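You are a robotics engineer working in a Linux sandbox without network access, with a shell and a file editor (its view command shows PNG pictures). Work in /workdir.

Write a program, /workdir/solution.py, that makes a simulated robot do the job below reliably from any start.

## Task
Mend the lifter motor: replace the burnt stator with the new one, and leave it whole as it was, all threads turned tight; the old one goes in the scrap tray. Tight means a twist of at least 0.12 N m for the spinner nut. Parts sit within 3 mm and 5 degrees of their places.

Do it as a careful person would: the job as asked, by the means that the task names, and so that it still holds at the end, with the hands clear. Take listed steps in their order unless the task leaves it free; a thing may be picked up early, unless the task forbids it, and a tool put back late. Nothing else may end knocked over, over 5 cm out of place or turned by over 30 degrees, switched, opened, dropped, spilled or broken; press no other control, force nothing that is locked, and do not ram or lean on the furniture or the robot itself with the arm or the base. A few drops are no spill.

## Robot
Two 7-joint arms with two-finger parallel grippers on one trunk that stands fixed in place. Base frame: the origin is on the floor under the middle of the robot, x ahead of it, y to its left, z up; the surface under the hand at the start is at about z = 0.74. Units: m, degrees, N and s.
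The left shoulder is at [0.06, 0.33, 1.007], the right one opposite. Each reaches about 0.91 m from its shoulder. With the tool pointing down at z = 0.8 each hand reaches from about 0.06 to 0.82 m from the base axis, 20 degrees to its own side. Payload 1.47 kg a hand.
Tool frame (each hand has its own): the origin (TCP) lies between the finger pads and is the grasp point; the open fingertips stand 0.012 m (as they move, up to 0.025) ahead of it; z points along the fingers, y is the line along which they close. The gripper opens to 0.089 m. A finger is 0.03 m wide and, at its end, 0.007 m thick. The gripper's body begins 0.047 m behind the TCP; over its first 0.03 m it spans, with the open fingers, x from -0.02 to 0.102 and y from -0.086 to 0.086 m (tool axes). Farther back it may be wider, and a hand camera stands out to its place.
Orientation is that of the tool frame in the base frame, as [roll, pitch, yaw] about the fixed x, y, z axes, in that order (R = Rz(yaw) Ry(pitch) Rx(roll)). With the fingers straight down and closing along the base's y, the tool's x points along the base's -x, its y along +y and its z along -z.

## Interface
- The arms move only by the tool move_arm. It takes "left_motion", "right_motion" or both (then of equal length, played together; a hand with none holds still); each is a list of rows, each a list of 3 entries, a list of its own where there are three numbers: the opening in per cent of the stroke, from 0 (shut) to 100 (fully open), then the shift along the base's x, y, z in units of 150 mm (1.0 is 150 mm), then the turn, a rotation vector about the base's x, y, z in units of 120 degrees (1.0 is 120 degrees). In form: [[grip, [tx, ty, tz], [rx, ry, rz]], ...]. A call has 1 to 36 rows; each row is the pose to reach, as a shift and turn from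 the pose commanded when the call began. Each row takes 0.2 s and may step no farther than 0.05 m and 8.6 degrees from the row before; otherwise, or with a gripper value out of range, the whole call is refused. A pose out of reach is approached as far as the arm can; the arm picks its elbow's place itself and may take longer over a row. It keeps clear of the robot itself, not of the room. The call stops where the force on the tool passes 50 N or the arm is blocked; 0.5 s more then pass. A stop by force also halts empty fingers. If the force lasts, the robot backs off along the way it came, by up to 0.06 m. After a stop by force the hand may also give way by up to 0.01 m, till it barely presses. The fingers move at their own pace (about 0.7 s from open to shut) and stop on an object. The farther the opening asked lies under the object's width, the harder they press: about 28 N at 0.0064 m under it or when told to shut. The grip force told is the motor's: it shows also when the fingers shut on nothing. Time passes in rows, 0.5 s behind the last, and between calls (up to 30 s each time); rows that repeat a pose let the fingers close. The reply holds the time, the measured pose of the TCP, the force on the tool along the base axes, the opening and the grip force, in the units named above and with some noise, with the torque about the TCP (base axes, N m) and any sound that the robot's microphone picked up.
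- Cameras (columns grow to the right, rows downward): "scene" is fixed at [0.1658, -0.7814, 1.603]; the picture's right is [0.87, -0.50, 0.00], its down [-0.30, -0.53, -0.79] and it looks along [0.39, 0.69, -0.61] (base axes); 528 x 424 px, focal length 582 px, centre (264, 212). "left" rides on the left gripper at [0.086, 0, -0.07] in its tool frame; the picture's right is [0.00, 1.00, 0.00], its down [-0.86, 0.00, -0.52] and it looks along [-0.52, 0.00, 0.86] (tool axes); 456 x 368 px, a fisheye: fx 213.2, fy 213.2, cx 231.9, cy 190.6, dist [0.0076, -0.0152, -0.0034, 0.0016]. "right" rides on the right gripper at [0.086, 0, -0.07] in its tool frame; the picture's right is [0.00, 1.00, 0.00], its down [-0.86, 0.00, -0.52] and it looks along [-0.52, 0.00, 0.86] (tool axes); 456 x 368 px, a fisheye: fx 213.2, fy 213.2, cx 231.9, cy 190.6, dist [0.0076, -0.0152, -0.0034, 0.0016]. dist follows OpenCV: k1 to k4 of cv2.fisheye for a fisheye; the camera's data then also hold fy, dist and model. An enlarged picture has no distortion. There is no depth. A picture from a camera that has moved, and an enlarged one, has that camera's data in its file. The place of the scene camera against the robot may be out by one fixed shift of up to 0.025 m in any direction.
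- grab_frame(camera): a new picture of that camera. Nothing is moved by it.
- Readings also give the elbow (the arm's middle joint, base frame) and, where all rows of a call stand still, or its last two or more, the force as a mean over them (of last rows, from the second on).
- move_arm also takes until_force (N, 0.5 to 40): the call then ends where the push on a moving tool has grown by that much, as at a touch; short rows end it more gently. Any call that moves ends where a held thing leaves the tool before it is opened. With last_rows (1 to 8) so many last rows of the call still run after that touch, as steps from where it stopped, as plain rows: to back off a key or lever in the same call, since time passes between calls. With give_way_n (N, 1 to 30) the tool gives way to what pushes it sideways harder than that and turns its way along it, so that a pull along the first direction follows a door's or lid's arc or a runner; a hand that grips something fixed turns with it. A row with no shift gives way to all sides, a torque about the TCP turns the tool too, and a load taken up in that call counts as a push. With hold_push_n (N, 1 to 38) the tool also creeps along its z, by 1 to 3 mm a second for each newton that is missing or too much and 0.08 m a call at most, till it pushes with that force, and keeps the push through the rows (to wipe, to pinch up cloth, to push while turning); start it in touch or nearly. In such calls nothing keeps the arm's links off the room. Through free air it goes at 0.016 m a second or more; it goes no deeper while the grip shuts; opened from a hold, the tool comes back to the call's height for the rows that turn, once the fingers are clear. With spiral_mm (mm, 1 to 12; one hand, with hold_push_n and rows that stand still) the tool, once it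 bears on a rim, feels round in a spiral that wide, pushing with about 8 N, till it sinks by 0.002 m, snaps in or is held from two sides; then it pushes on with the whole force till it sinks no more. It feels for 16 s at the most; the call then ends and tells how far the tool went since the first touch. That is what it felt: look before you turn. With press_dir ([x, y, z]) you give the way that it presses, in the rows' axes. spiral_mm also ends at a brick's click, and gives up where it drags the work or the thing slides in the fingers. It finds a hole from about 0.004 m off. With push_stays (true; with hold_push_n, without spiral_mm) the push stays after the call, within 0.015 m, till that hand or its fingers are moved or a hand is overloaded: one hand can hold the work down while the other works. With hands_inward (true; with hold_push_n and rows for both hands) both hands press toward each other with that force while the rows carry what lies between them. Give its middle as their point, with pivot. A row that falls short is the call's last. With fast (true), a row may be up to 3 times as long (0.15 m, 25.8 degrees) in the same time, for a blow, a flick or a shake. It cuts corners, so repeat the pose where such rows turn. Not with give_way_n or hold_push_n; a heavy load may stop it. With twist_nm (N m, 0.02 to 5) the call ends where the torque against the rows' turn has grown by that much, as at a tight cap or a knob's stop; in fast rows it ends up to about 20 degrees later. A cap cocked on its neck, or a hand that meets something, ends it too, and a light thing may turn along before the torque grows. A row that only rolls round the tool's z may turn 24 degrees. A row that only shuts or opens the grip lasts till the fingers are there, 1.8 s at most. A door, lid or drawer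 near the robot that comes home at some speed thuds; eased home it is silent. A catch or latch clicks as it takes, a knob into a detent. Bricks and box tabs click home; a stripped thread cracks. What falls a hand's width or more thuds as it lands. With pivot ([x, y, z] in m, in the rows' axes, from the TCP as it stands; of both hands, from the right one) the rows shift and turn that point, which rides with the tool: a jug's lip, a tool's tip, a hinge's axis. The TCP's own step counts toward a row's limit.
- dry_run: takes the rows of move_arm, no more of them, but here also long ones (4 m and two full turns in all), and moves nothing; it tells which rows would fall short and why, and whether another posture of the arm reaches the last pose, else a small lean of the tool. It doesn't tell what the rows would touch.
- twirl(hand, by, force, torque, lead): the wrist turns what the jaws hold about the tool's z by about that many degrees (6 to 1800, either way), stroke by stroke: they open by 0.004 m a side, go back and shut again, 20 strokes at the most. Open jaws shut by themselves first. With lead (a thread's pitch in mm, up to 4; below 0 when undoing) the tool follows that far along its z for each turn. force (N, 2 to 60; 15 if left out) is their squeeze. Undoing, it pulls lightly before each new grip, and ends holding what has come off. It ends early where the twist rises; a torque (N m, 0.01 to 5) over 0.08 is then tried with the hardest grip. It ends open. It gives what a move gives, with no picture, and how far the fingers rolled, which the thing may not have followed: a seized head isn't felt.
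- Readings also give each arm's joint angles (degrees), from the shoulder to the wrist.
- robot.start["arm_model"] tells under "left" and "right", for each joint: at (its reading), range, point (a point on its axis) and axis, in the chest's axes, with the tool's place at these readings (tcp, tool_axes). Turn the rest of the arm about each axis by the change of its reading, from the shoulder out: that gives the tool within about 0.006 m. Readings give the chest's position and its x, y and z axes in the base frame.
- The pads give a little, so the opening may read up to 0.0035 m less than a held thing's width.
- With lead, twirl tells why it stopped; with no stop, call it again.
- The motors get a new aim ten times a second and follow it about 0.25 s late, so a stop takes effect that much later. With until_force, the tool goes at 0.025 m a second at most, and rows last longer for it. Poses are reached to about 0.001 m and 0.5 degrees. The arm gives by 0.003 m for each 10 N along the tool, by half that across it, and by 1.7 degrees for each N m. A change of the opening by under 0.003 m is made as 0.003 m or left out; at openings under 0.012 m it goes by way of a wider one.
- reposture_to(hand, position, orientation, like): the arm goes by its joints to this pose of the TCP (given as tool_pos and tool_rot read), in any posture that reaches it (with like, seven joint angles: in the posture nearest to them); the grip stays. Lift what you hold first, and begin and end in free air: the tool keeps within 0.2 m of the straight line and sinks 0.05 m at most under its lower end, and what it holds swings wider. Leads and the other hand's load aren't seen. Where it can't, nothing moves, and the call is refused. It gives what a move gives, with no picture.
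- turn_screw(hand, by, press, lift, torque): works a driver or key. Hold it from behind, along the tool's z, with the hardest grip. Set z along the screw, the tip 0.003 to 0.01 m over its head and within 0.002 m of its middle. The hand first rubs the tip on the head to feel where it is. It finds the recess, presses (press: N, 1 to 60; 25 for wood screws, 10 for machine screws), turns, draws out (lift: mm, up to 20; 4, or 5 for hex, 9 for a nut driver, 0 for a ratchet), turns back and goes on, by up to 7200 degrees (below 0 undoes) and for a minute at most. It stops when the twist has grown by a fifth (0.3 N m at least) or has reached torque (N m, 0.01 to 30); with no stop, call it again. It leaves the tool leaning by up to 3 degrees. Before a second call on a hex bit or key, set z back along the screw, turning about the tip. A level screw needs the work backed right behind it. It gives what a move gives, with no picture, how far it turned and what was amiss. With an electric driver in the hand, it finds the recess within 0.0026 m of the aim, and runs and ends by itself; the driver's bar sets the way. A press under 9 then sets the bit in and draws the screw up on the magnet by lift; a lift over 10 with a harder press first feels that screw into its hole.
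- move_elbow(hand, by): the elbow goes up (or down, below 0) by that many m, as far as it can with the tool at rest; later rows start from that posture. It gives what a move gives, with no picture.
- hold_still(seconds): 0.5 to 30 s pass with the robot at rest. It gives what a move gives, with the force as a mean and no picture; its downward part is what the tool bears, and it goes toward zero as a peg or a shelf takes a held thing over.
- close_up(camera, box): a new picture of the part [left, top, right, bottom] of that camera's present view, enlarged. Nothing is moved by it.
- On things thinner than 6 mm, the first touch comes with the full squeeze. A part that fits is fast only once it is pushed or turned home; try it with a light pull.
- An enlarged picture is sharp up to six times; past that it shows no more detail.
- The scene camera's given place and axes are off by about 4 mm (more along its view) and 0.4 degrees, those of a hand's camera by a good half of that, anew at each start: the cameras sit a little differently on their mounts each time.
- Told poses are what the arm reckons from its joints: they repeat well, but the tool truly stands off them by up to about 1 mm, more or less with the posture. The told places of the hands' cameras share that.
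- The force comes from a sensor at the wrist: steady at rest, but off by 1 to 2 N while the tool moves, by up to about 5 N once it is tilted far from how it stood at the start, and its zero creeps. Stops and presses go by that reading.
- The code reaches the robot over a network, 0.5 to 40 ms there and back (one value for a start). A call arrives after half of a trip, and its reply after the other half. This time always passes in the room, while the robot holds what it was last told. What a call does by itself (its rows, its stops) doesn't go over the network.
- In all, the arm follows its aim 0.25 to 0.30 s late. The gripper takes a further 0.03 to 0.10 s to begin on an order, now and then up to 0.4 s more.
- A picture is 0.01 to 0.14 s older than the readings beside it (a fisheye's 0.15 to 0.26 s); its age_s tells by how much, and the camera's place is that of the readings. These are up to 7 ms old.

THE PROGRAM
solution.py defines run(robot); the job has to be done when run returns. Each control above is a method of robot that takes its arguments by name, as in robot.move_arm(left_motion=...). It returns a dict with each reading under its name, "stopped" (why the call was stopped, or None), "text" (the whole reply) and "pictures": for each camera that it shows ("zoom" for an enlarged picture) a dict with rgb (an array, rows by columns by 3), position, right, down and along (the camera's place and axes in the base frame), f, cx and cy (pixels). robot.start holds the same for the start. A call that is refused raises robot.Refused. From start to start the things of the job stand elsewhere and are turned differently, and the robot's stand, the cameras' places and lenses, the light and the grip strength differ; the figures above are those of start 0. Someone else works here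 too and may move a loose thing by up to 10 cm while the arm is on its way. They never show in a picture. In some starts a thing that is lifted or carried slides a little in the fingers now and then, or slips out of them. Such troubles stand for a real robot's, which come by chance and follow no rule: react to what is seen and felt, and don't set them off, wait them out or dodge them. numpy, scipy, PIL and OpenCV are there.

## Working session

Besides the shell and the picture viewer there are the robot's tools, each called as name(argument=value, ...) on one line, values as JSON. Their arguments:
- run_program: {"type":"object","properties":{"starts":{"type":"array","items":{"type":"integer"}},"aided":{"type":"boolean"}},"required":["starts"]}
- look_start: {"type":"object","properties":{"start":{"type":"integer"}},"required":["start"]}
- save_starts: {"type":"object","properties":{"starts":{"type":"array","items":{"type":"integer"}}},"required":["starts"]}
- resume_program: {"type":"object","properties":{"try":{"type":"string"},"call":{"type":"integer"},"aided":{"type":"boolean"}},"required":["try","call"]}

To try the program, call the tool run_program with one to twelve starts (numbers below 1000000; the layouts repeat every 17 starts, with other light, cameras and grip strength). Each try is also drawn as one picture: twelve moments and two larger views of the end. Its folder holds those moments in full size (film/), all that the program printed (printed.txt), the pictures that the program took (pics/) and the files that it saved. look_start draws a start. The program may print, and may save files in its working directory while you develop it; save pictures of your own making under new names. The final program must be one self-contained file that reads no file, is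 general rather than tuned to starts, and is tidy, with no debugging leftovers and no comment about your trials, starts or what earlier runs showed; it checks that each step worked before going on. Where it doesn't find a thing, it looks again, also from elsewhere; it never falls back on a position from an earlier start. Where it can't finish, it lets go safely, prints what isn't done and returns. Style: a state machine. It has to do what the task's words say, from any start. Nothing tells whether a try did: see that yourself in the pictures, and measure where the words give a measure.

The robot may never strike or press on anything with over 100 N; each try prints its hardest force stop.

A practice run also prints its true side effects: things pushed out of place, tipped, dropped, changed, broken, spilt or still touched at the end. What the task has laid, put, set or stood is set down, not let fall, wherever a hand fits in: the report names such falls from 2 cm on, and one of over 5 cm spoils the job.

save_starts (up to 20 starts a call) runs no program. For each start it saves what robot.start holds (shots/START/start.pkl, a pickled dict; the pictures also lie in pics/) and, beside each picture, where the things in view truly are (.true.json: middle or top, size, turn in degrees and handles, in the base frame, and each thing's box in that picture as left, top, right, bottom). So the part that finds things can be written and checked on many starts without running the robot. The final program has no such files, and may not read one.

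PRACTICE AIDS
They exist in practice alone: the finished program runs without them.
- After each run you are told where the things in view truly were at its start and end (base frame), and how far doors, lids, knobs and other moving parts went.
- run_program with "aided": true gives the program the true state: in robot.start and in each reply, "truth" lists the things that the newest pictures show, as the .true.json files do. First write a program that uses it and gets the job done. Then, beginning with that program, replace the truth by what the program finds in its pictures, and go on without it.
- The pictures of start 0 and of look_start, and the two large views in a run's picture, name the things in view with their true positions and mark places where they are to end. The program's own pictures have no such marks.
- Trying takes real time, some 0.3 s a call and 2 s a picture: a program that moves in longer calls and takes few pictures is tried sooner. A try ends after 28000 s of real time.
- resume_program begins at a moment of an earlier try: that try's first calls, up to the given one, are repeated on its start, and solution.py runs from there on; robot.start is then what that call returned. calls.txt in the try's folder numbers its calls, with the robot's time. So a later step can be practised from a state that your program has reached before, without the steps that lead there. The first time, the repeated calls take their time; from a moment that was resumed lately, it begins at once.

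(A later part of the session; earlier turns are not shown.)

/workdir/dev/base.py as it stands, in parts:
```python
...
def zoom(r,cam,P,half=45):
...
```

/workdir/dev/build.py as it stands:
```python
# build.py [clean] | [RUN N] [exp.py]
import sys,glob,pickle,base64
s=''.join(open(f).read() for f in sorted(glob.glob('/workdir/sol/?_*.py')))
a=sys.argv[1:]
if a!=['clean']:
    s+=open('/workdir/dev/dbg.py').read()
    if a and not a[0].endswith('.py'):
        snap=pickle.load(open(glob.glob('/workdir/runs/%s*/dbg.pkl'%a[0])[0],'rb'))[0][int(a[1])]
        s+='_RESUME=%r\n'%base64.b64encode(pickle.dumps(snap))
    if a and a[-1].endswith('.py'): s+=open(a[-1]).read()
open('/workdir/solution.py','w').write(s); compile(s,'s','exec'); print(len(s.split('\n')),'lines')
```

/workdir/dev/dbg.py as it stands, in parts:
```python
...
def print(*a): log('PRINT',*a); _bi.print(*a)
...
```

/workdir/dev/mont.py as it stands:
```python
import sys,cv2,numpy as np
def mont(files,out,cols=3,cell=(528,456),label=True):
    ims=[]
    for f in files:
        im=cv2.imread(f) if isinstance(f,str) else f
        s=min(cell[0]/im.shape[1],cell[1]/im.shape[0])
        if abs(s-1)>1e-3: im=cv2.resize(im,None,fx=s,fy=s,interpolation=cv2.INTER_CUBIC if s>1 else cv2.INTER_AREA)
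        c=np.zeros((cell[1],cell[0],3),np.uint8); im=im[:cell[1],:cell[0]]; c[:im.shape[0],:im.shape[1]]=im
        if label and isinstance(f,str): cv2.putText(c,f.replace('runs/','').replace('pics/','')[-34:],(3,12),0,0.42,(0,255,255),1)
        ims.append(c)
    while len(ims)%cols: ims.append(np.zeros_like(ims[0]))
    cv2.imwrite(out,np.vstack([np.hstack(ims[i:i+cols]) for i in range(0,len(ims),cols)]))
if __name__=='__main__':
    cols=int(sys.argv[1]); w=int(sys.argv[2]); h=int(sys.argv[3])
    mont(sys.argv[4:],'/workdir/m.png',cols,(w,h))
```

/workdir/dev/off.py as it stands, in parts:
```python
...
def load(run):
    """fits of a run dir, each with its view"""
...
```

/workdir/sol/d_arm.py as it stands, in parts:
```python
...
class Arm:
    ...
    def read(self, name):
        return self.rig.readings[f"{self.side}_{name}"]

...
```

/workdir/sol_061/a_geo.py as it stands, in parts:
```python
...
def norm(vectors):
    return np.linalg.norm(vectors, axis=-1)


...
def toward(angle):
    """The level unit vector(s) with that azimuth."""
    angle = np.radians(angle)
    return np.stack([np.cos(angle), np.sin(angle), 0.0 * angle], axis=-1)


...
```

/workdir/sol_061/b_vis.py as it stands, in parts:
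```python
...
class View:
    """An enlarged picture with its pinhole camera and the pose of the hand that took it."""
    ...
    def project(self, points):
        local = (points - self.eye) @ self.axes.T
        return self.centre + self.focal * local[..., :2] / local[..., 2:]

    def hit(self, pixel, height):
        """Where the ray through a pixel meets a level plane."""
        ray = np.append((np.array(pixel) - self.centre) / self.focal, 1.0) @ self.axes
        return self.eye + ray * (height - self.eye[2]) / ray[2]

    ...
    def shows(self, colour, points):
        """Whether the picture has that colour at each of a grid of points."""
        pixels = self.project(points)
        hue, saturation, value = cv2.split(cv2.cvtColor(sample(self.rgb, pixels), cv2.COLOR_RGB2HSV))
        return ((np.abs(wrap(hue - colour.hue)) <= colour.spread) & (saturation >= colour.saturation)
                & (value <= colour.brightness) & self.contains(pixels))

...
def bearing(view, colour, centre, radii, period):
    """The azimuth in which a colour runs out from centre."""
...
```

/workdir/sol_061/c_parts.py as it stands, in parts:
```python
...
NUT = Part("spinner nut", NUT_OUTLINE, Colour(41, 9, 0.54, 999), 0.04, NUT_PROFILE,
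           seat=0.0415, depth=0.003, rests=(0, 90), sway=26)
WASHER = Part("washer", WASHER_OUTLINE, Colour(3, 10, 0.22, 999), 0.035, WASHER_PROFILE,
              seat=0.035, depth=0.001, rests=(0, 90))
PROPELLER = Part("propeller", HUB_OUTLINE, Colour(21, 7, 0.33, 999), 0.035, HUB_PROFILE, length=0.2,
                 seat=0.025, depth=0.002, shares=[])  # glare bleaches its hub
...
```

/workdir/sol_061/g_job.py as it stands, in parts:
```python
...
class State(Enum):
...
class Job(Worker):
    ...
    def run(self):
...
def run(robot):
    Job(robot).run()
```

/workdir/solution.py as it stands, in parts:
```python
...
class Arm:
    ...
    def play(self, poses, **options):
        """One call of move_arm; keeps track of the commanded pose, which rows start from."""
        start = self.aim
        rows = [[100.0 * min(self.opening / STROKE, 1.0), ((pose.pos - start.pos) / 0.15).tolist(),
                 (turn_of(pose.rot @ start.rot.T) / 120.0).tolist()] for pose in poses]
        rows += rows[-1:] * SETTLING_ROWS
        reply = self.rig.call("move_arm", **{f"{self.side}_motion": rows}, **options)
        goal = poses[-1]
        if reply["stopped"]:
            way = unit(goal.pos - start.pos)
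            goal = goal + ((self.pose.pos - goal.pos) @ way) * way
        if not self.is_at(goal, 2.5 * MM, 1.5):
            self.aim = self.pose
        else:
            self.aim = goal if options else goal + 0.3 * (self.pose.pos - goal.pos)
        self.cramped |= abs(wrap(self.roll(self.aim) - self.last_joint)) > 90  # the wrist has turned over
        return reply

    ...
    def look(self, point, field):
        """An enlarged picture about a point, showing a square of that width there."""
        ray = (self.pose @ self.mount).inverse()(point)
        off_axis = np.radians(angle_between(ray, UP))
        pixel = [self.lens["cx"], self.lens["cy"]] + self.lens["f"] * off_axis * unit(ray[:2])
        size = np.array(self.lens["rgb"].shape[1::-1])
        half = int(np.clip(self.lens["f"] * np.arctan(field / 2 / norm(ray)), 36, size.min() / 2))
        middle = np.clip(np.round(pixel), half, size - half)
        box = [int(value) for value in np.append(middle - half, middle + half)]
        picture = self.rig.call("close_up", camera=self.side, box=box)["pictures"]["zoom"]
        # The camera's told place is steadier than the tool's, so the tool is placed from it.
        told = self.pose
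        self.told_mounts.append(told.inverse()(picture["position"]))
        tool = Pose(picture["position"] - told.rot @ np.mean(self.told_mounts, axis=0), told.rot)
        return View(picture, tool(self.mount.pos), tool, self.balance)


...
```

View /workdir/m.png

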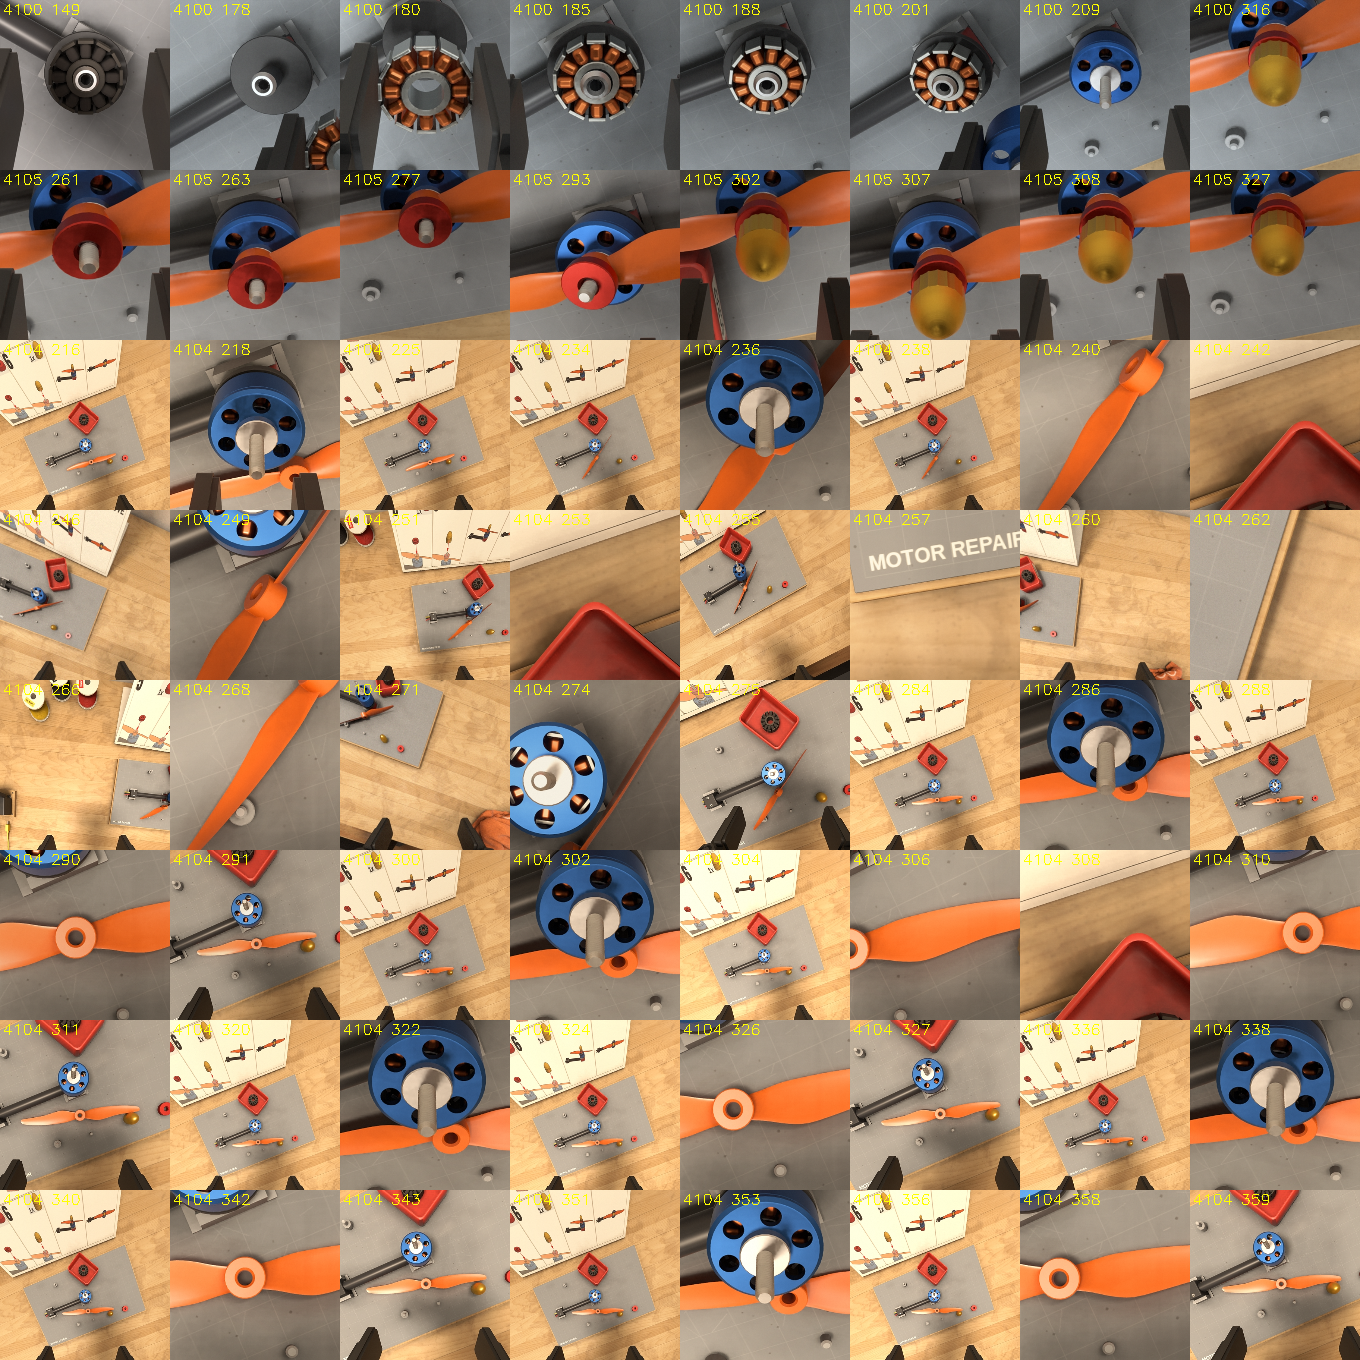

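```bash
cd /workdir && cp solution.py dev/clean_065.py && rm -rf sol_065 && cp -r sol sol_065 && python dev/build.py && z=runs/065_start4104/pics; ls $z | grep png | tr '\n' ' ' | cut -c150-1200 | sed 's/_zoom.png//g'; grep -n "def pick_up" -A30 sol/e_bench.py; grep -n "def way_out" -A34 sol/e_bench.py;  grep -n "def spots" -A26 sol/e_bench.py
```

```text
1992 lines
zoom.png 028 029 033 034 038 040 043 044 054 055 062 063 074 080 082 090 096 098 099 108 114 116 124 137 144 146 148 150 151 153 161 164 170 173 176 182 185 190 193 195 197 201 206 208 213 216 218 225 234 236 238 240 242 246 249 251 253 255 257 260 262 266 268 271 274 275 284 286 288 290 291 300 302 304 306 308 310 311 320 322 32
224:    def pick_up(self, part, arms):
225-        """The best way to grip a loose part as it lies."""
226-        fallen = self.loose[part].tilt > FALLEN
227-        return self.righting(part, arms) if fallen else self.plan(part, arms, ANY_STYLE)
228-
229-    def without(self, part):
230-        bench = copy(self)
231-        bench.forget(part)
232-        return bench
233-
234-    def blocker(self, part, arms):
235-        """A neighbour that can be taken away, and then leaves room to grip a part."""
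236-        near = (other for other, pose in self.loose.items()
237-                if other not in (part, TRAY) and norm(pose.pos - self.loose[part].pos) < other.length / 2 + 0.07)
238-        return next((other for other in near
239-                     if self.without(other).pick_up(part, arms) and self.pick_up(other, arms)), None)
240-
241-    def under_blades(self, part, arms):
242-        """Whether a loose part can be gripped only while the propeller is off the motor."""
243-        if part not in self.loose or norm(self.loose[part].pos - self.motor.pos) > 0.2:
244-            return False
245-        off, on = self.without(PROPELLER), self.without(PROPELLER)
246-        on.mounted.append(PROPELLER)
247-        return not on.pick_up(part, arms) and bool(off.pick_up(part, arms))
248-
249-    def way_out(self, part, arms):
250-        """The stroke of the shut fingers that best brings a part into the open: arm, start, shift."""
251-        skin, blocks = hand_skin(0.0), self.things(but=part) + self.surroundings()
252-        strokes = (self.blade_strokes if part is PROPELLER else self.round_strokes)(part, blocks)
253-        best, least = None, np.inf
254-        for merit, tips, heading, shift in sorted(strokes, key=lambda stroke: -stroke[0]):
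249:    def way_out(self, part, arms):
250-        """The stroke of the shut fingers that best brings a part into the open: arm, start, shift."""
251-        skin, blocks = hand_skin(0.0), self.things(but=part) + self.surroundings()
252-        strokes = (self.blade_strokes if part is PROPELLER else self.round_strokes)(part, blocks)
253-        best, least = None, np.inf
254-        for merit, tips, heading, shift in sorted(strokes, key=lambda stroke: -stroke[0]):
255-            for arm, lean in itertools.product(arms, (0, 25)) if -merit < least else []:
256-                lowest = tips + FINGER_HALF_WIDTH * np.sin(np.radians(lean)) * UP
257-                start = Pose(lowest, tool_rot(heading, lean)).raised(-fingertip(0.0))
258-                costs = (self.cost(arm, start + share * shift, skin, blocks) - merit for share in (0, 1, 0.3, 0.7))
259-                costs = list(itertools.takewhile(least.__gt__, costs))
260-                if len(costs) == 4:
261-                    best, least = (arm, start, shift), float(max(costs))
262-        return best
263-
264-    def skimming(self, point, shift):
265-        """A point, put at the height where the fingertips pass just over the floor."""
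266-        return np.append(point[:2], max(self.floor(point, -0.02), self.floor(point + shift, -0.02)) + 0.0045)
267-
268-    def blade_strokes(self, propeller, blocks):
269-        """Pushes on a blade that swing the hub round: merit, fingertips, heading and shift of each."""
270-        body = np.array(list(itertools.product(np.linspace(-0.06, 0.1, 17), (-0.01, 0.01), [0.005])))
271-        for end, side, stroke in itertools.product((0, 180), (-1, 1), (0.035, 0.05, 0.07)):
272-            blade = self.loose[propeller].upright() @ Pose((0, 0, 0), turn(end * UP))
273-            swung = blade @ Pose(-0.09 * X, turn(side * np.degrees(stroke / 0.18) * UP)) @ Pose(0.09 * X)
274-            room = max(self.room(propeller, swung @ grip_on(propeller, way)) for way in (0, 180))
275-            merit = 6000 * min(room, 0.015) + 3000 * min(clearance(swung(body), blocks), 0.0) - 200 * stroke
276-            shift = side * stroke * blade.rot[:, 1]
277-            for station, way in itertools.product((0.06, 0.075, 0.09), (0, 180)):
278-                yield merit, self.skimming(blade((station, -side * 0.022, 0)), shift), blade.yaw + way, shift
279-
280-    def round_strokes(self, part, blocks):
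281-        """Pushes on a round part, and strokes over its top that roll it if it has fallen."""
282-        pose = self.loose[part]
283-        body = pose(np.concatenate(rings(*part.profile))[::10])
301:    def spots(self, part, fitter):
302-        """Free places for a part on the board, the best first; fitter is to reach them easily."""
303-        blocks = self.things(but=part) + (shape(PROPELLER, self.seat(PROPELLER)) if part in (WASHER, NUT) else [])
304-        grid = np.array(list(itertools.product(np.arange(-0.12, 0.121, 0.01),
305-                                               np.arange(-0.2, 0.201, 0.01), [BOARD_TOP])))
306-        strain = np.maximum(norm((self.motor(grid) - fitter.shoulder)[:, :2]) - 0.68, 0.0)
307-        reach = np.linspace(-0.5, 0.5, 13) * (part.length - part.width)
308-        ranked = []
309-        for yaw in (0.0, 90.0) if part is PROPELLER else (0.0,):
310-            points = grid[:, None] + reach[:, None] * toward(yaw)
311-            room = np.min([gaps(self.motor(points), obstacle)[0] for obstacle in blocks]
312-                          + [np.min(BOARD_HALF - np.abs(points[..., :2]), axis=-1) + 0.01], axis=0)
313-            room -= part.width / 2
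314-            ease = np.minimum([room[:, 6], room.min(axis=1)], 0.032).mean(axis=0)
315-            merit = ease - 0.04 * norm(grid[:, :2]) - strain
316-            ranked += [(merit[k], self.motor @ Pose(grid[k], turn(yaw * UP)))
317-                       for k in np.flatnonzero(room.min(axis=1) > 0.006)]
318-        return [spot for _, spot in sorted(ranked, key=lambda pair: -pair[0])]
319-
320-    def best_turn(self, hold, spot):
321-        """The cost and pose of the easiest way to lay a held part on a spot."""
322-        arm, part, in_hand, stance = hold
323-        skin = hand_skin(part.width + FINGER_PLAY)
324-        blocks = self.things(but=part) + self.surroundings()
325-        options = []
326-        for heading in HEADINGS[::12] if part is PROPELLER else HEADINGS:
327-            pose = spot @ Pose((0, 0, 0), turn(heading * UP)) @ stance
```

run_program(starts=[4104])

```text
start 4104: the program ran to its end; ended at 807 s after 303 calls; force stops 0; side effects: none; picture: runs/066_start4104/film.png
truly, at the start (base frame, m): new stator middle [0.745, -0.095, 0.761], turned -43.0 degrees; lifter propeller middle [0.69, 0.08, 0.808], turned -90.0 degrees; propeller washer middle [0.69, 0.08, 0.816], turned -90.0 degrees; motor bell middle [0.69, 0.08, 0.804], turned -90.0 degrees; spinner nut middle [0.69, 0.08, 0.832], turned -90.0 degrees; scrap tray top [0.784, 0.05, 0.758], turned 30.0 degrees; motor boom middle [0.69, 0.145, 0.774], turned -90.0 degrees; motor repair board middle [0.69, 0.08, 0.755], turned -90.0 degrees; scrap tray middle [0.784, 0.05, 0.766], turned 30.0 degrees
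truly, at the end (base frame, m): new stator middle [0.69, 0.08, 0.785], turned -30.0 degrees; lifter propeller middle [0.69, 0.079, 0.808], turned -90.0 degrees; propeller washer middle [0.69, 0.08, 0.816], turned -84.0 degrees; motor bell middle [0.69, 0.08, 0.804], turned -89.0 degrees; spinner nut middle [0.69, 0.08, 0.832], turned 3.0 degrees; burnt stator middle [0.785, 0.049, 0.765], turned -120.0 degrees; scrap tray top [0.784, 0.05, 0.758], turned 30.0 degrees; orange crew t-shirt middle [0.448, -0.5, 0.77], its own corners (two of the hem, then the upper outer ends) [[0.371, -0.479, 0.742], [0.437, -0.529, 0.745], [0.436, -0.586, 0.741], [0.393, -0.411, 0.741]], the middle of its top edge [0.547, -0.525, 0.749], 18% lying open; motor boom middle [0.69, 0.145, 0.774], turned -90.0 degrees; video plug middle [0.504, 0.708, 0.746], turned 90.0 degrees; motor repair board middle [0.69, 0.08, 0.755], turned -90.0 degrees
Setback while trying to lay the burnt stator in the scrap tray: the left arm stopped in row 6 (left hand): the held thing left the tool; the commanded pose is now the measured one.
The motor is mended, and the burnt stator lies in the scrap tray.
```

```bash
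cd /workdir && cp dev/clean_065.py solution.py; grep -n "PLAN propeller\|FOUND propeller\|STATE.*propeller" runs/066_start4104/log.txt | cut -c1-170; sed -n 186,215p runs/065_start4104/calls.txt | sed 's/move_arm/m/; s/close_up/Z/' | tr '\n' ';'; z=runs/065_start4104/pics; python dev/mont.py 4 340 340 $z/108_zoom.png $z/114_zoom.png $z/197_zoom.png $z/216_zoom.png $z/225_zoom.png $z/234_zoom.png $z/291_zoom.png $z/359_zoom.png
```

```text
88:STATE 77 LIFT_OFF propeller t 280.4
89:  PLAN propeller (29.1, 'left', 'head', 268, 'lean', 0, 'off', 0, 'turn', 0.0)
235:  PLAN propeller (36.2, 'left', 'head', -90, 'lean', 0, 'off', 0, 'turn', 0.0)
236:STATE 199 FIT propeller t 510.2
237:  PLAN propeller (32.6, 'left', 'head', -90, 'lean', 0, 'off', 0, 'turn', 0.0)
261:STATE 225 ALIGN propeller t 548.2
262:  PLAN propeller (28.6, 'left', 'head', -87, 'lean', 0, 'off', 0, 'turn', 0.0)
186 470.6 s m;187 470.6 s Z;188 472.9 s m;189 472.9 s Z;190 475.2 s m;191 475.2 s Z;192 476.6 s m;193 480.3 s m;194 482.5 s m;195 484.6 s m;196 487.1 s m;197 489.2 s m;198 489.2 s Z;199 494.5 s m;200 499.8 s m;201 502.8 s m;202 507.9 s m;203 509.3 s m;204 511.1 s m;205 515.7 s m;206 515.7 s Z;207 518.0 s m;208 518.0 s Z;209 520.2 s m;210 520.2 s Z;211 522.0 s m;212 522.0 s Z;213 524.5 s m;214 524.6 s Z;215 528.2 s m;
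```

View /workdir/m.png

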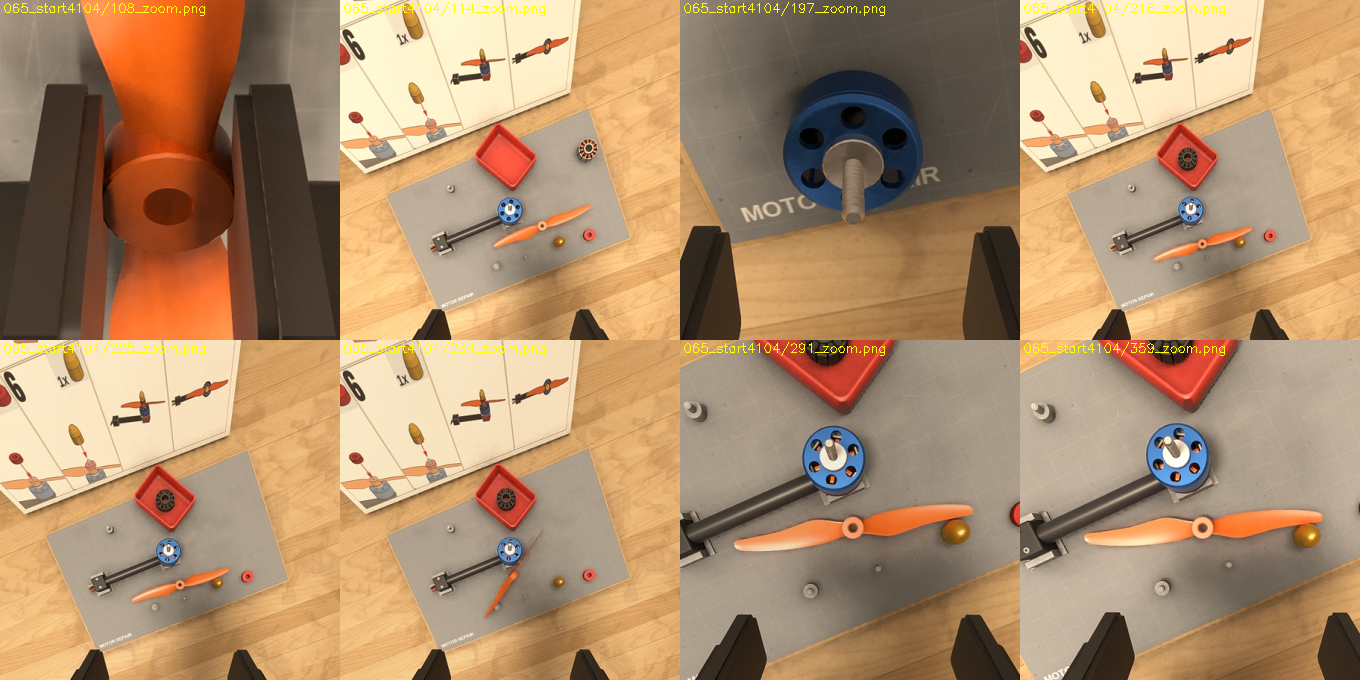

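```bash
cd /workdir && cat dev/x_drag.py | head -30; sed -n 80,101p dev/dbg.py | cut -c1-220; grep -n "def shape" -A22 sol/*.py | cut -d- -f3-; sed -n 250,290p runs/065_start4104/calls.txt | sed 's/move_arm/m/; s/close_up/Z/; s/ s / /' | tr '\n' ';'
```

```text
def _lay(j,part,tilt):
    b=j.bench
    plan=b.plan(part,j.arms,CENTRED); arm=plan.arm
    h=arm.outward(b.loose[part].pos)
    first,last=(-30,60) if tilt>70 else (0,60)
    h+=70*(1 if arm.side=='left' else -1)*-1
    held=tool_rot(h,first).T@b.loose[part].rot
    grip,cover=clasp(part,held,(first,last))
    plan=plan._replace(stance=part.stance(tool_rot(h,last)@held),grip=grip)
    j.take(part,plan); j.park(); j.relax(); j.find(part)
def _drag(j,part,way,cross):
    b=j.bench; pose=b.loose[part]
    pts=pose(np.concatenate(rings(*part.profile))); top=pts[pts[:,2]>pts[:,2].max()-0.001].mean(axis=0)
    arm=j.nearest(top); arm.opening=0.0
    h=way+cross; h=arm.outward(top)+wrap(h-arm.outward(top),180)
    start=Pose(top,tool_rot(h)).raised(-fingertip(0.0))
    before=dict(_T[_TN[part.name]])
    j.travel(arm,start); j.lower(arm,start+0.008*UP); t=arm.feel(start+-0.006*UP,3,step=1*MM)
    arm.feel(arm.aim+0.03*toward(way),8,step=2.5*MM); arm.move(j.above(arm.aim))
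    j.find(part); a=_T[_TN[part.name]]
    print(part.name,'way',round(way),'touched',t,'axis',round(azimuth(pose.axis)),'tilt',before['tilt'],a['tilt'],'moved',np.round((np.array(a['centre'])-before['centre'])/MM)@turn(way*UP))
def _EXPERIMENT(j):
    b=j.bench; j.overlook(b.board().pos)
    for f in (lambda:_drag(j,WASHER,-60,0),lambda:_drag(j,WASHER,120,90),lambda:_drag(j,PROPELLER,0,90),
      lambda:_lay(j,NUT,90),lambda:_drag(j,NUT,azimuth(b.loose[NUT].axis)+90,0),lambda:_drag(j,NUT,azimuth(b.loose[NUT].axis),0),
      lambda:_lay(j,BELL,60),lambda:_drag(j,BELL,azimuth(b.loose[BELL].axis)+90,0),lambda:_drag(j,BELL,azimuth(b.loose[BELL].axis)+180,0)):
        try: f()
        except Trouble as t: print('T',t); j.recover()
    _rg=Bench.righting
    def rg(self,part,arms):
        p=_rg(self,part,arms); t=p and self.loose[part]@p.grip; log('  RIGHTING',part.name,p and (round(p.cost),p.arm.side,'head',round(heading_of(t.rot)),'lean',round(angle_between(t.axis,-UP)*np.sign(t.rot[2,0])),'to t
    Bench.righting=rg
    _mh=j.measure_hold
    def mh():
        a=j.hold.pose; r=_mh(); b=j.hold.pose; log('  HOLD',j.hold.part.name,r,_L[0],'shift',np.round((b.pos-a.pos)/MM,1),'turn %.1f'%angle_between(a.axis,b.axis),_err(j.hold.part,j.hold.arm.pose@b)); return r
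    j.measure_hold=mh
    _fd=j.find
    def fd(part):
        a=j.bench.loose.get(part); _fd(part); b=j.bench.pose(part); log('  FOUND',part.name,b.pos,'tilt %.0f'%b.tilt,_L[0],'was',a and np.round((a.pos-b.pos)/MM),_err(part,b))
    j.find=fd
    _plan=Bench.plan
    def plan(self,part,*a,**k):
        p=_plan(self,part,*a,**k); log('  PLAN',part.name,p and (float(round(p.cost,1)),p.arm.side,'head',round(heading_of((self.pose(part)@p.grip).rot)),'lean',round(angle_between(p.grip.axis,-UP)),'off',round(p.grip.in
    Bench.plan=plan
    j.handlers[State.SEARCH]=j.find; j.handlers={s:wrapped(s,f) for s,f in j.handlers.items()}
    try: _EXPERIMENT(j) if _EXPERIMENT else j.run()
    except BaseException: print(_tb.format_exc()[-1500:])
    log('END',_N[0],j.rig.readings['time'])
    _pk.dump((_SNAP,_FITS),open('dbg.pkl','wb'))
_RESUME=None; _EXPERIMENT=None
sol/e_bench.py:25:def shape(part, pose):
    """The blocks that a part fills."""
    if part is TRAY:
        return ([block(pose, (x, 0, part.height), 0, 0.033, 0.002) for x in (-0.0435, 0.0435)]
                + [block(pose, (0, y, part.height), 0.043, 0, 0.002) for y in (-0.0335, 0.0335)])
    if part is PROPELLER:
        return [block(pose, (0, 0, part.height), 0.09, 0, 0.011)]
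    rise = np.sin(np.radians(pose.tilt)) * UP
    return [Block(Pose(pose.raised(height).pos + radius * rise), 0, 0, radius)
            for radius, height in part.profile]


def grip_on(part, heading, style=Style()):
    """The tool in the frame of a part that it holds by the sides."""
    drift = style.lean / 45 * (0.027 if part is WASHER else 0.012)  # toward the fingers' low corner
    anchor = np.array([max(style.offset - drift, -0.012), 0.0, fingertip(part.width)])
    wall = part.wall.max() - part.depth
    rise = np.clip((FINGER_HALF_WIDTH + anchor[0]) * np.sin(np.radians(style.lean)),
                   style.rise * wall, wall - 1.5 * MM)
    rot = tool_rot(heading, style.lean)
    return Pose((part.depth + rise) * UP - rot @ anchor, rot)


250 590.7 m;251 592.4 m;252 595.6 m;253 595.6 Z;254 597.9 m;255 597.9 Z;256 600.1 m;257 600.1 Z;258 601.9 m;259 601.9 Z;260 602.1 Z;261 606.7 m;262 611.9 m;263 614.9 m;264 621.8 m;265 623.2 m;266 624.9 m;267 629.1 m;268 629.1 Z;269 631.4 m;270 631.4 Z;271 633.7 m;272 633.7 Z;273 635.7 m;274 635.7 Z;275 638.2 m;276 638.2 Z;277 640.9 m;278 640.9 Z;279 641.1 Z;280 645.6 m;281 650.8 m;282 653.7 m;283 658.9 m;284 660.2 m;285 662.0 m;286 666.2 m;287 666.2 Z;288 668.5 m;289 668.5 Z;290 671.0 m;
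```

```bash
cd /workdir && cat > dev/x_near.py <<'E'
def _EXPERIMENT(j):
    b=j.bench
    for a in j.arms: a.aim=a.pose; a.opening=a.gap
    for p in (PROPELLER,NUT,WASHER): b.loose.pop(p,None)
    j.done.discard(State.REVIEW)
    f=j.handlers[State.FIT]
    def stop(part):
        f(part); raise SystemExit
    j.handlers[State.FIT]=stop
    j.run()
E
python dev/build.py 066 199 dev/x_near.py
```

```text
2003 lines
```

resume_program(try="065_start4104", call=260, aided=true)

```text
start 4104: the program ran to its end; ended at 816 s after 118 calls; force stops 0; side effects: none; picture: runs/067_start4104/film.png
truly, at the start (base frame, m): new stator middle [0.745, -0.095, 0.761], turned -43.0 degrees; lifter propeller middle [0.69, 0.08, 0.808], turned -90.0 degrees; propeller washer middle [0.69, 0.08, 0.816], turned -90.0 degrees; motor bell middle [0.69, 0.08, 0.804], turned -90.0 degrees; spinner nut middle [0.69, 0.08, 0.832], turned -90.0 degrees; scrap tray top [0.784, 0.05, 0.758], turned 30.0 degrees; motor boom middle [0.69, 0.145, 0.774], turned -90.0 degrees; motor repair board middle [0.69, 0.08, 0.755], turned -90.0 degrees; scrap tray middle [0.784, 0.05, 0.766], turned 30.0 degrees
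truly, at the end (base frame, m): new stator middle [0.691, 0.079, 0.785], turned -31.0 degrees; lifter propeller middle [0.643, 0.087, 0.759], turned -109.0 degrees; propeller washer middle [0.6, -0.051, 0.757], turned -98.0 degrees; motor bell middle [0.691, 0.079, 0.804], turned -90.0 degrees; spinner nut middle [0.602, 0.011, 0.766], turned -117.0 degrees; burnt stator middle [0.784, 0.049, 0.765], turned -120.0 degrees; scrap tray top [0.784, 0.05, 0.758], turned 30.0 degrees; orange crew t-shirt middle [0.448, -0.5, 0.77], its own corners (two of the hem, then the upper outer ends) [[0.371, -0.479, 0.742], [0.437, -0.529, 0.745], [0.436, -0.586, 0.741], [0.393, -0.411, 0.741]], the middle of its top edge [0.547, -0.525, 0.749], 18% lying open; motor boom middle [0.691, 0.145, 0.774], turned -90.0 degrees; motor repair board middle [0.69, 0.08, 0.755], turned -90.0 degrees; video plug middle [0.504, 0.708, 0.746], turned 90.0 degrees
Setback while trying to push the propeller into the open: no hand has room to push it.
Setback while trying to push the propeller into the open: no hand has room to push it.
Setback while trying to push the propeller into the open: no hand has room to push it.
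Setback while trying to push the propeller into the open: no hand has room to push it.
Not done: could not push the propeller into the open, nor do what follows.
```

```bash
cd /workdir && grep "FOUND propeller\|STATE\|shove" runs/067_start4104/log.txt | grep -v "move<" | cut -c1-190 | head -24; grep -n "^PROPELLER\b" -A4 sol/c_parts.py; sed -n 159,222p sol/e_bench.py
```

```text
  FOUND propeller [0.6444 0.0857 0.7551] tilt 0 0.63*/0.63* was None err [-0.6 -0.3  1.1] tt 180
STATE 220 SHOVE propeller t 628.0
  FOUND propeller [0.6447 0.0858 0.7551] tilt 0 0.63*/0.63* was None err [-0.3 -0.2  1.1] tt 180
STATE 229 SHOVE propeller t 639.5
  231 feel<lower<shove L 23 [0.6522, 0.0325, 0.7941] [-179.9, -24.8, -105.5] J7 -72.2 E1.10 F [0.12, 0.29, -0.69] g 0.0 {'until_force': 6}  
  232 feel<shove<_EXPERIMENT L 12 [0.6522, 0.0321, 0.7853] [-179.9, -24.8, -105.5] J7 -72.4 E1.10 F [0.33, -0.17, -0.65] g 0.0 {'until_force': 3}  
  233 feel<shove<_EXPERIMENT L 32 [0.5851, 0.0515, 0.7853] [-179.9, -24.8, -105.5] J7 -67.8 E1.14 F [0.14, 0.11, -0.82] g 0.0 {'until_force': 6}  
  FOUND propeller [0.6441 0.0859 0.7551] tilt 0 0.64*/0.64* was None err [-0.9 -0.1  1.1] tt 180
STATE 244 SHOVE propeller t 673.6
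  246 feel<lower<shove L 23 [0.6508, 0.0321, 0.794] [-179.5, -25.2, -107.0] J7 -69.3 E1.08 F [0.02, 0.32, -0.55] g 0.0 {'until_force': 6}  
  247 feel<shove<_EXPERIMENT L 12 [0.6508, 0.032, 0.786] [-179.5, -25.2, -107.0] J7 -69.5 E1.08 F [-0.08, 0.22, -0.59] g 0.0 {'until_force': 3}  
  248 feel<shove<_EXPERIMENT L 31 [0.584, 0.0525, 0.7856] [-179.5, -25.2, -107.0] J7 -64.0 E1.11 F [-0.18, 0.48, -0.81] g 0.0 {'until_force': 6}  
  FOUND propeller [0.6427 0.0863 0.7551] tilt 0 0.68*/0.68* was None err [-0.3  0.3  1.1] tt 180
STATE 259 SHOVE propeller t 708.1
  FOUND propeller [0.6429 0.0863 0.7552] tilt 0 0.72*/0.72* was None err [-0.1  0.3  1.2] tt 180
STATE 268 SHOVE propeller t 720.3
  270 feel<lower<shove L 23 [0.649, 0.0325, 0.7938] [-179.5, -24.9, -107.4] J7 -115.5 E1.15 F [-0.13, 0.06, -0.54] g 0.0 {'until_force': 6}  
  271 feel<shove<_EXPERIMENT L 12 [0.649, 0.0327, 0.7859] [-179.5, -24.9, -107.4] J7 -116.0 E1.14 F [-0.11, 0.24, -0.51] g 0.0 {'until_force': 3}  
  272 feel<shove<_EXPERIMENT L 32 [0.5823, 0.0529, 0.7856] [-179.5, -24.9, -107.4] J7 -122.1 E1.20 F [-0.22, 0.58, -0.62] g 0.0 {'until_force': 6}  
  FOUND propeller [0.6425 0.0866 0.7551] tilt 0 0.66*/0.66* was None err [-0.5 -0.4  1.1] tt 180
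STATE 283 SHOVE propeller t 754.6
  FOUND propeller [0.6428 0.0864 0.7551] tilt 0 0.69*/0.69* was None err [-0.2 -0.6  1.1] tt 180
STATE 292 SHOVE propeller t 766.6
  FOUND propeller [0.643  0.0868 0.7551] tilt 0 0.66*/0.66* was None err [-0.  -0.2  1.1] tt 180
134:PROPELLER = Part("propeller", HUB_OUTLINE, Colour(21, 7, 0.33, 999), 0.035, HUB_PROFILE, length=0.2,
135-                 seat=0.025, depth=0.002, shares=[])  # glare bleaches its hub
136-BELL = Part("bell", BELL_OUTLINE, COBALT, 0.06, BELL_PROFILE, seat=0.003, depth=0.005,
137-            rests=(0, 95, 122), sway=44, spins=(0, -20, 20), shares=[(COBALT, 0.2, 1.0)])
138-BURNT = Part("burnt stator", BURNT_OUTLINE, SOOT, 0.05, STATOR_PROFILE, seat=0.0, depth=0.003,
    def cost(self, arm, tool, skin, blocks):
        """How awkward a tool pose is; infinite if it is out of reach or without room."""
        slack = min(arm.slack(tool), arm.slack(self.above(tool)))
        roll, lean = abs(arm.roll(tool)), angle_between(tool.axis, -UP)
        if slack < 0.008 or roll > 125 or lean > 66:
            return np.inf
        room = clearance(tool(skin), blocks)
        if room < 0.003:
            return np.inf
        return (0.05 * roll + 0.3 * lean + 100 * abs(tool.rot[2, 1])
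                + 300 * max(0.035 - slack, 0.0) + 3000 * max(0.015 - room, 0.0))

    def room(self, part, tool):
        """The clearance of a hand that is open for a part."""
        blocks = self.things(but=part) + self.surroundings()
        return clearance(tool(hand_skin(part.width + FINGER_PLAY)), blocks)

    def aversion(self, part, headings):
        """The cost of coming at a part from a side where that has failed."""
        return 40 * np.sum(np.abs(wrap(np.subtract.outer(headings, self.missed[part]))) < 50, axis=-1)

    def plan(self, part, arms, styles, target=None, period=15):
        """The best way to grip a part, and to bring it to target but for turns by period."""
        skin = hand_skin(part.width + FINGER_PLAY)
        blocks = self.things(but=part) + self.surroundings()
        headings = HEADINGS[::12] if part is PROPELLER else HEADINGS
        turns = wrap(headings - headings[:, None])
        best = Plan(np.inf, None, None)
        for style, arm in itertools.product(styles, arms):
            unease = 2000 * abs(style.offset) + 120 * style.rise
            if unease > best.cost:
                continue
            grips = [grip_on(part, heading, style) for heading in headings]
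            first, last = (np.array([self.cost(arm, pose @ grip, skin, blocks) for grip in grips])
                           for pose in (self.pose(part), target or self.pose(part)))
            first += unease + self.aversion(part, self.pose(part).yaw + headings)
            costs = np.add.outer(first, last) + 0.02 * np.abs(turns) + np.where(turns % period, np.inf, 0)
            way = np.unravel_index(np.argmin(costs), costs.shape)
            if costs[way] < best.cost:
                best = Plan(costs[way], arm, grips[way[0]], turns[way])
        return best if best.arm else None

    def righting(self, part, arms):
        """The best way to grip a fallen part: to stand it up, else on its side, else elsewhere."""
        pose, skin = self.loose[part], hand_skin(part.width + FINGER_PLAY)
        blocks = self.things(but=part) + self.surroundings()
        headings = [way for way in azimuth(pose.axis) + HEADINGS if abs(toward(way + 90) @ pose.axis) < 0.1]
        turns = []
        for heading, first, last in itertools.product(headings, LEANS, LEANS):
            held = tool_rot(heading, first).T @ pose.rot
            stance = part.stance(tool_rot(heading, last) @ held)
            ranks = (stance.tilt < part.sway, abs(stance.tilt - part.rests[-1]) < 11, first == last)
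            if any(ranks):
                unrest = 1000 * ranks.index(True) or 2 * stance.tilt
                turns.append((unrest + self.aversion(part, heading), held, (first, last), stance))
        best = Plan(np.inf, None, None)
        for unrest, held, leans, stance in sorted(turns, key=lambda option: option[0]):
            for offset in OFFSETS if unrest < best.cost else []:
                grip, cover = clasp(part, held, leans, offset)
                for arm in arms if cover > 0.5 else []:
                    cost = unrest + 50 * (1 - cover) + 500 * abs(offset)
                    cost += self.cost(arm, pose @ grip, skin, blocks)
                    best = min(best, Plan(cost, arm, grip, 0.0, stance), key=lambda plan: plan.cost)
        return best if best.arm else None
```

```bash
cd /workdir && cat > solution.py <<'E'
def run(robot):
    r = robot.grab_frame(camera="scene")
    for t in (robot.start["truth"], r["truth"]):
        print([(o["name"], o.get("tilt")) for o in (t["things"] if isinstance(t, dict) else t) if "tilt" in o])
E
tail -4 runs/065_start4104/calls.txt; grep -n "INVERTED\|bevel\|flipped" sol/*.py | cut -c1-150
```

```text
459 1104.7 s close_up
460 1106.7 s move_arm
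461 1106.7 s close_up
462 1109.9 s move_arm
sol/c_parts.py:82:    bevel: the radius of the bevel in its bore, which alone marks its underside.
sol/c_parts.py:86:                 rests=(0,), sway=45, spins=(0,), bevel=None, shares=None, edge_on=1.0, clarity=0.76):
sol/c_parts.py:89:        self.rests, self.sway, self.spins, self.bevel, self.edge_on = rests, sway, spins, bevel, edge_on
sol/c_parts.py:126:    def flipped(self, pose):
sol/c_parts.py:141:           rests=(0, 90), bevel=7.3, shares=[(COPPER, 0.27, 1.05), (SOOT, 0.0, 1.3)], edge_on=0.2)
sol/e_bench.py:15:FALLEN, INVERTED = 45, 150  # tilts
sol/e_bench.py:297:                if FALLEN < pose.tilt < INVERTED and abs(ahead @ pose.axis) < 0.01:
sol/e_bench.py:330:            if FALLEN < stance.tilt < INVERTED:  # it is best taken again with its top away from the arm
sol/f_work.py:102:        if guesses[0].tilt > INVERTED:
sol/f_work.py:103:            pose, certainty = self.sight(arm, part, [part.flipped(guess) for guess in guesses], radius)
sol/f_work.py:104:            return part.flipped(pose), certainty
sol/f_work.py:130:        """Whether a flat part shows the bevel of its underside."""
sol/f_work.py:131:        if not part.bevel or pose.tilt > FALLEN:
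sol/f_work.py:133:        bevel = Outline([rim(part.bevel, part.height / MM, ANY, count=60)])
sol/f_work.py:135:        return refine(bevel, [view], pose, np.array([0.0001] * 2 + [0] * 4), spans=(3, 3)).support > 0.2
sol/f_work.py:173:        return part.flipped(pose) if certainty > LIKELY and self.inverted(arm, part, pose) else pose, certainty
sol/f_work.py:199:            roughs = patches(view, part, middle[2], any_colour=part is NEW and FALLEN < pose.tilt < INVERTED)
sol/f_work.py:427:                if target.tilt < INVERTED:
```

resume_program(try="065_start4104", call=460, aided=true)

```text
start 4104: the program ran to its end; ended at 1107 s after 1 calls; force stops 0; side effects: none; picture: runs/068_start4104/film.png
truly, at the start (base frame, m): new stator middle [0.745, -0.095, 0.761], turned -43.0 degrees; lifter propeller middle [0.69, 0.08, 0.808], turned -90.0 degrees; propeller washer middle [0.69, 0.08, 0.816], turned -90.0 degrees; motor bell middle [0.69, 0.08, 0.804], turned -90.0 degrees; spinner nut middle [0.69, 0.08, 0.832], turned -90.0 degrees; scrap tray top [0.784, 0.05, 0.758], turned 30.0 degrees; motor boom middle [0.69, 0.145, 0.774], turned -90.0 degrees; motor repair board middle [0.69, 0.08, 0.755], turned -90.0 degrees; scrap tray middle [0.784, 0.05, 0.766], turned 30.0 degrees
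truly, at the end (base frame, m): new stator middle [0.69, 0.079, 0.785], turned -31.0 degrees; lifter propeller middle [0.69, 0.08, 0.808], turned -92.0 degrees; propeller washer middle [0.69, 0.079, 0.816], turned -82.0 degrees; motor bell middle [0.69, 0.08, 0.804], turned -90.0 degrees; spinner nut middle [0.69, 0.08, 0.832], turned -120.0 degrees; burnt stator middle [0.784, 0.049, 0.765], turned -120.0 degrees; scrap tray top [0.784, 0.05, 0.758], turned 30.0 degrees; motor boom middle [0.69, 0.145, 0.774], turned -90.0 degrees; motor repair board middle [0.69, 0.08, 0.755], turned -90.0 degrees; scrap tray middle [0.784, 0.05, 0.766], turned 30.0 degrees; motor repair leaflet middle [0.962, 0.098, 0.873], turned -92.0 degrees; orange crew t-shirt middle [0.448, -0.5, 0.77], its own corners (two of the hem, then the upper outer ends) [[0.371, -0.479, 0.742], [0.437, -0.529, 0.745], [0.436, -0.586, 0.741], [0.393, -0.411, 0.741]], the middle of its top edge [0.547, -0.525, 0.749], 18% lying open
[('new stator', 0), ('lifter propeller', 180), ('propeller washer', 0), ('motor bell', 0), ('spinner nut', 0), ('burnt stator', 0), ('motor boom', 0), ('motor repair board', 0), ('scrap tray', 0), ('motor repair leaflet', 0)]
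[('new stator', 0), ('lifter propeller', 180), ('propeller washer', 0), ('motor bell', 0), ('spinner nut', 0), ('burnt stator', 0), ('motor boom', 0), ('motor repair board', 0), ('scrap tray', 0), ('motor repair leaflet', 0)]
```

```bash
cd /workdir && cp dev/clean_065.py solution.py && cat > dev/t_sweep.py <<'E'
exec(open('/workdir/dev/off.py').read())
def profile(view,c,yaw):
    st=np.arange(0.015,0.1,0.005); lat=np.arange(-0.018,0.0181,0.0005); out=[]
    for e in (0,180):
        pts=c+st[:,None,None]*toward(yaw+e)+lat[None,:,None]*toward(yaw+e+90)
        m=view.shows(PROPELLER.colour,pts); out.append((m@lat/(m.sum(1)+1e-9)*1000,m.sum(1)*0.5))
    return np.mean(out,axis=0)
def last_view(d):
    fs=sorted(glob.glob(d+'/pics/*zoom.png')); res=[]
    for fn in fs:
        p=json.load(open(fn[:-3]+'json'))
        if 230<p['f']<330 and abs(p['position'][2]-0.957)<0.006 and abs(p['along'][2]+0.857)<0.03:
            p['rgb']=cv2.imread(fn)[:,:,::-1]; v=View(p,np.array(p['position']),None); c=v.hit(v.size/2,0.808)
            cs=np.array([(x,y,0.808) for x in (0.64,0.69,0.74) for y in (0.03,0.08,0.13,0.18)]); c=cs[np.argmin(norm(cs-c))]
            if norm(v.project(c)-v.size/2)<40: res.append((fn,v,c))
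    return res
if __name__=='__main__':
  np.set_printoptions(precision=1)
  for d in ('runs/065_start4103','runs/065_start4104'):
    r=last_view(d)
    for fn,v,c in (r[0],r[-1]):
        y=bearing(v,PROPELLER.colour,c,(0.07,0.097),180); m,w=profile(v,c,y); print(fn[5:],round(y,1),'\n',m,'\n',w)
E
python dev/t_sweep.py
```

```text
065_start4103/pics/024_zoom.png 88.3 
 [ 3.1  0.6  1.1  1.4  1.1  0.6  0.2 -0.1 -0.5 -0.5 -0.6 -0.5 -0.1 -0.   0.5  0.6  1.1] 
 [17.2 18.2 20.8 21.8 21.2 20.8 20.  19.2 18.  17.  16.2 15.5 14.8 14.  13.  12.8 10.2]
065_start4103/pics/024_zoom.png 88.3 
 [ 3.1  0.6  1.1  1.4  1.1  0.6  0.2 -0.1 -0.5 -0.5 -0.6 -0.5 -0.1 -0.   0.5  0.6  1.1] 
 [17.2 18.2 20.8 21.8 21.2 20.8 20.  19.2 18.  17.  16.2 15.5 14.8 14.  13.  12.8 10.2]
065_start4104/pics/024_zoom.png 88.4 
 [ 0.5 -0.2 -1.2 -1.7 -0.7 -1.3 -1.9 -2.5 -1.8 -1.4 -0.4 -0.4 -0.   0.2  0.6 -0.3 -1.4] 
 [17.  23.5 25.  26.2 24.  24.  23.5 22.5 20.2 18.5 17.2 16.2 15.5 14.5 13.8 14.8 14. ]
065_start4104/pics/024_zoom.png 88.4 
 [ 0.5 -0.2 -1.2 -1.7 -0.7 -1.3 -1.9 -2.5 -1.8 -1.4 -0.4 -0.4 -0.   0.2  0.6 -0.3 -1.4] 
 [17.  23.5 25.  26.2 24.  24.  23.5 22.5 20.2 18.5 17.2 16.2 15.5 14.5 13.8 14.8 14. ]
```

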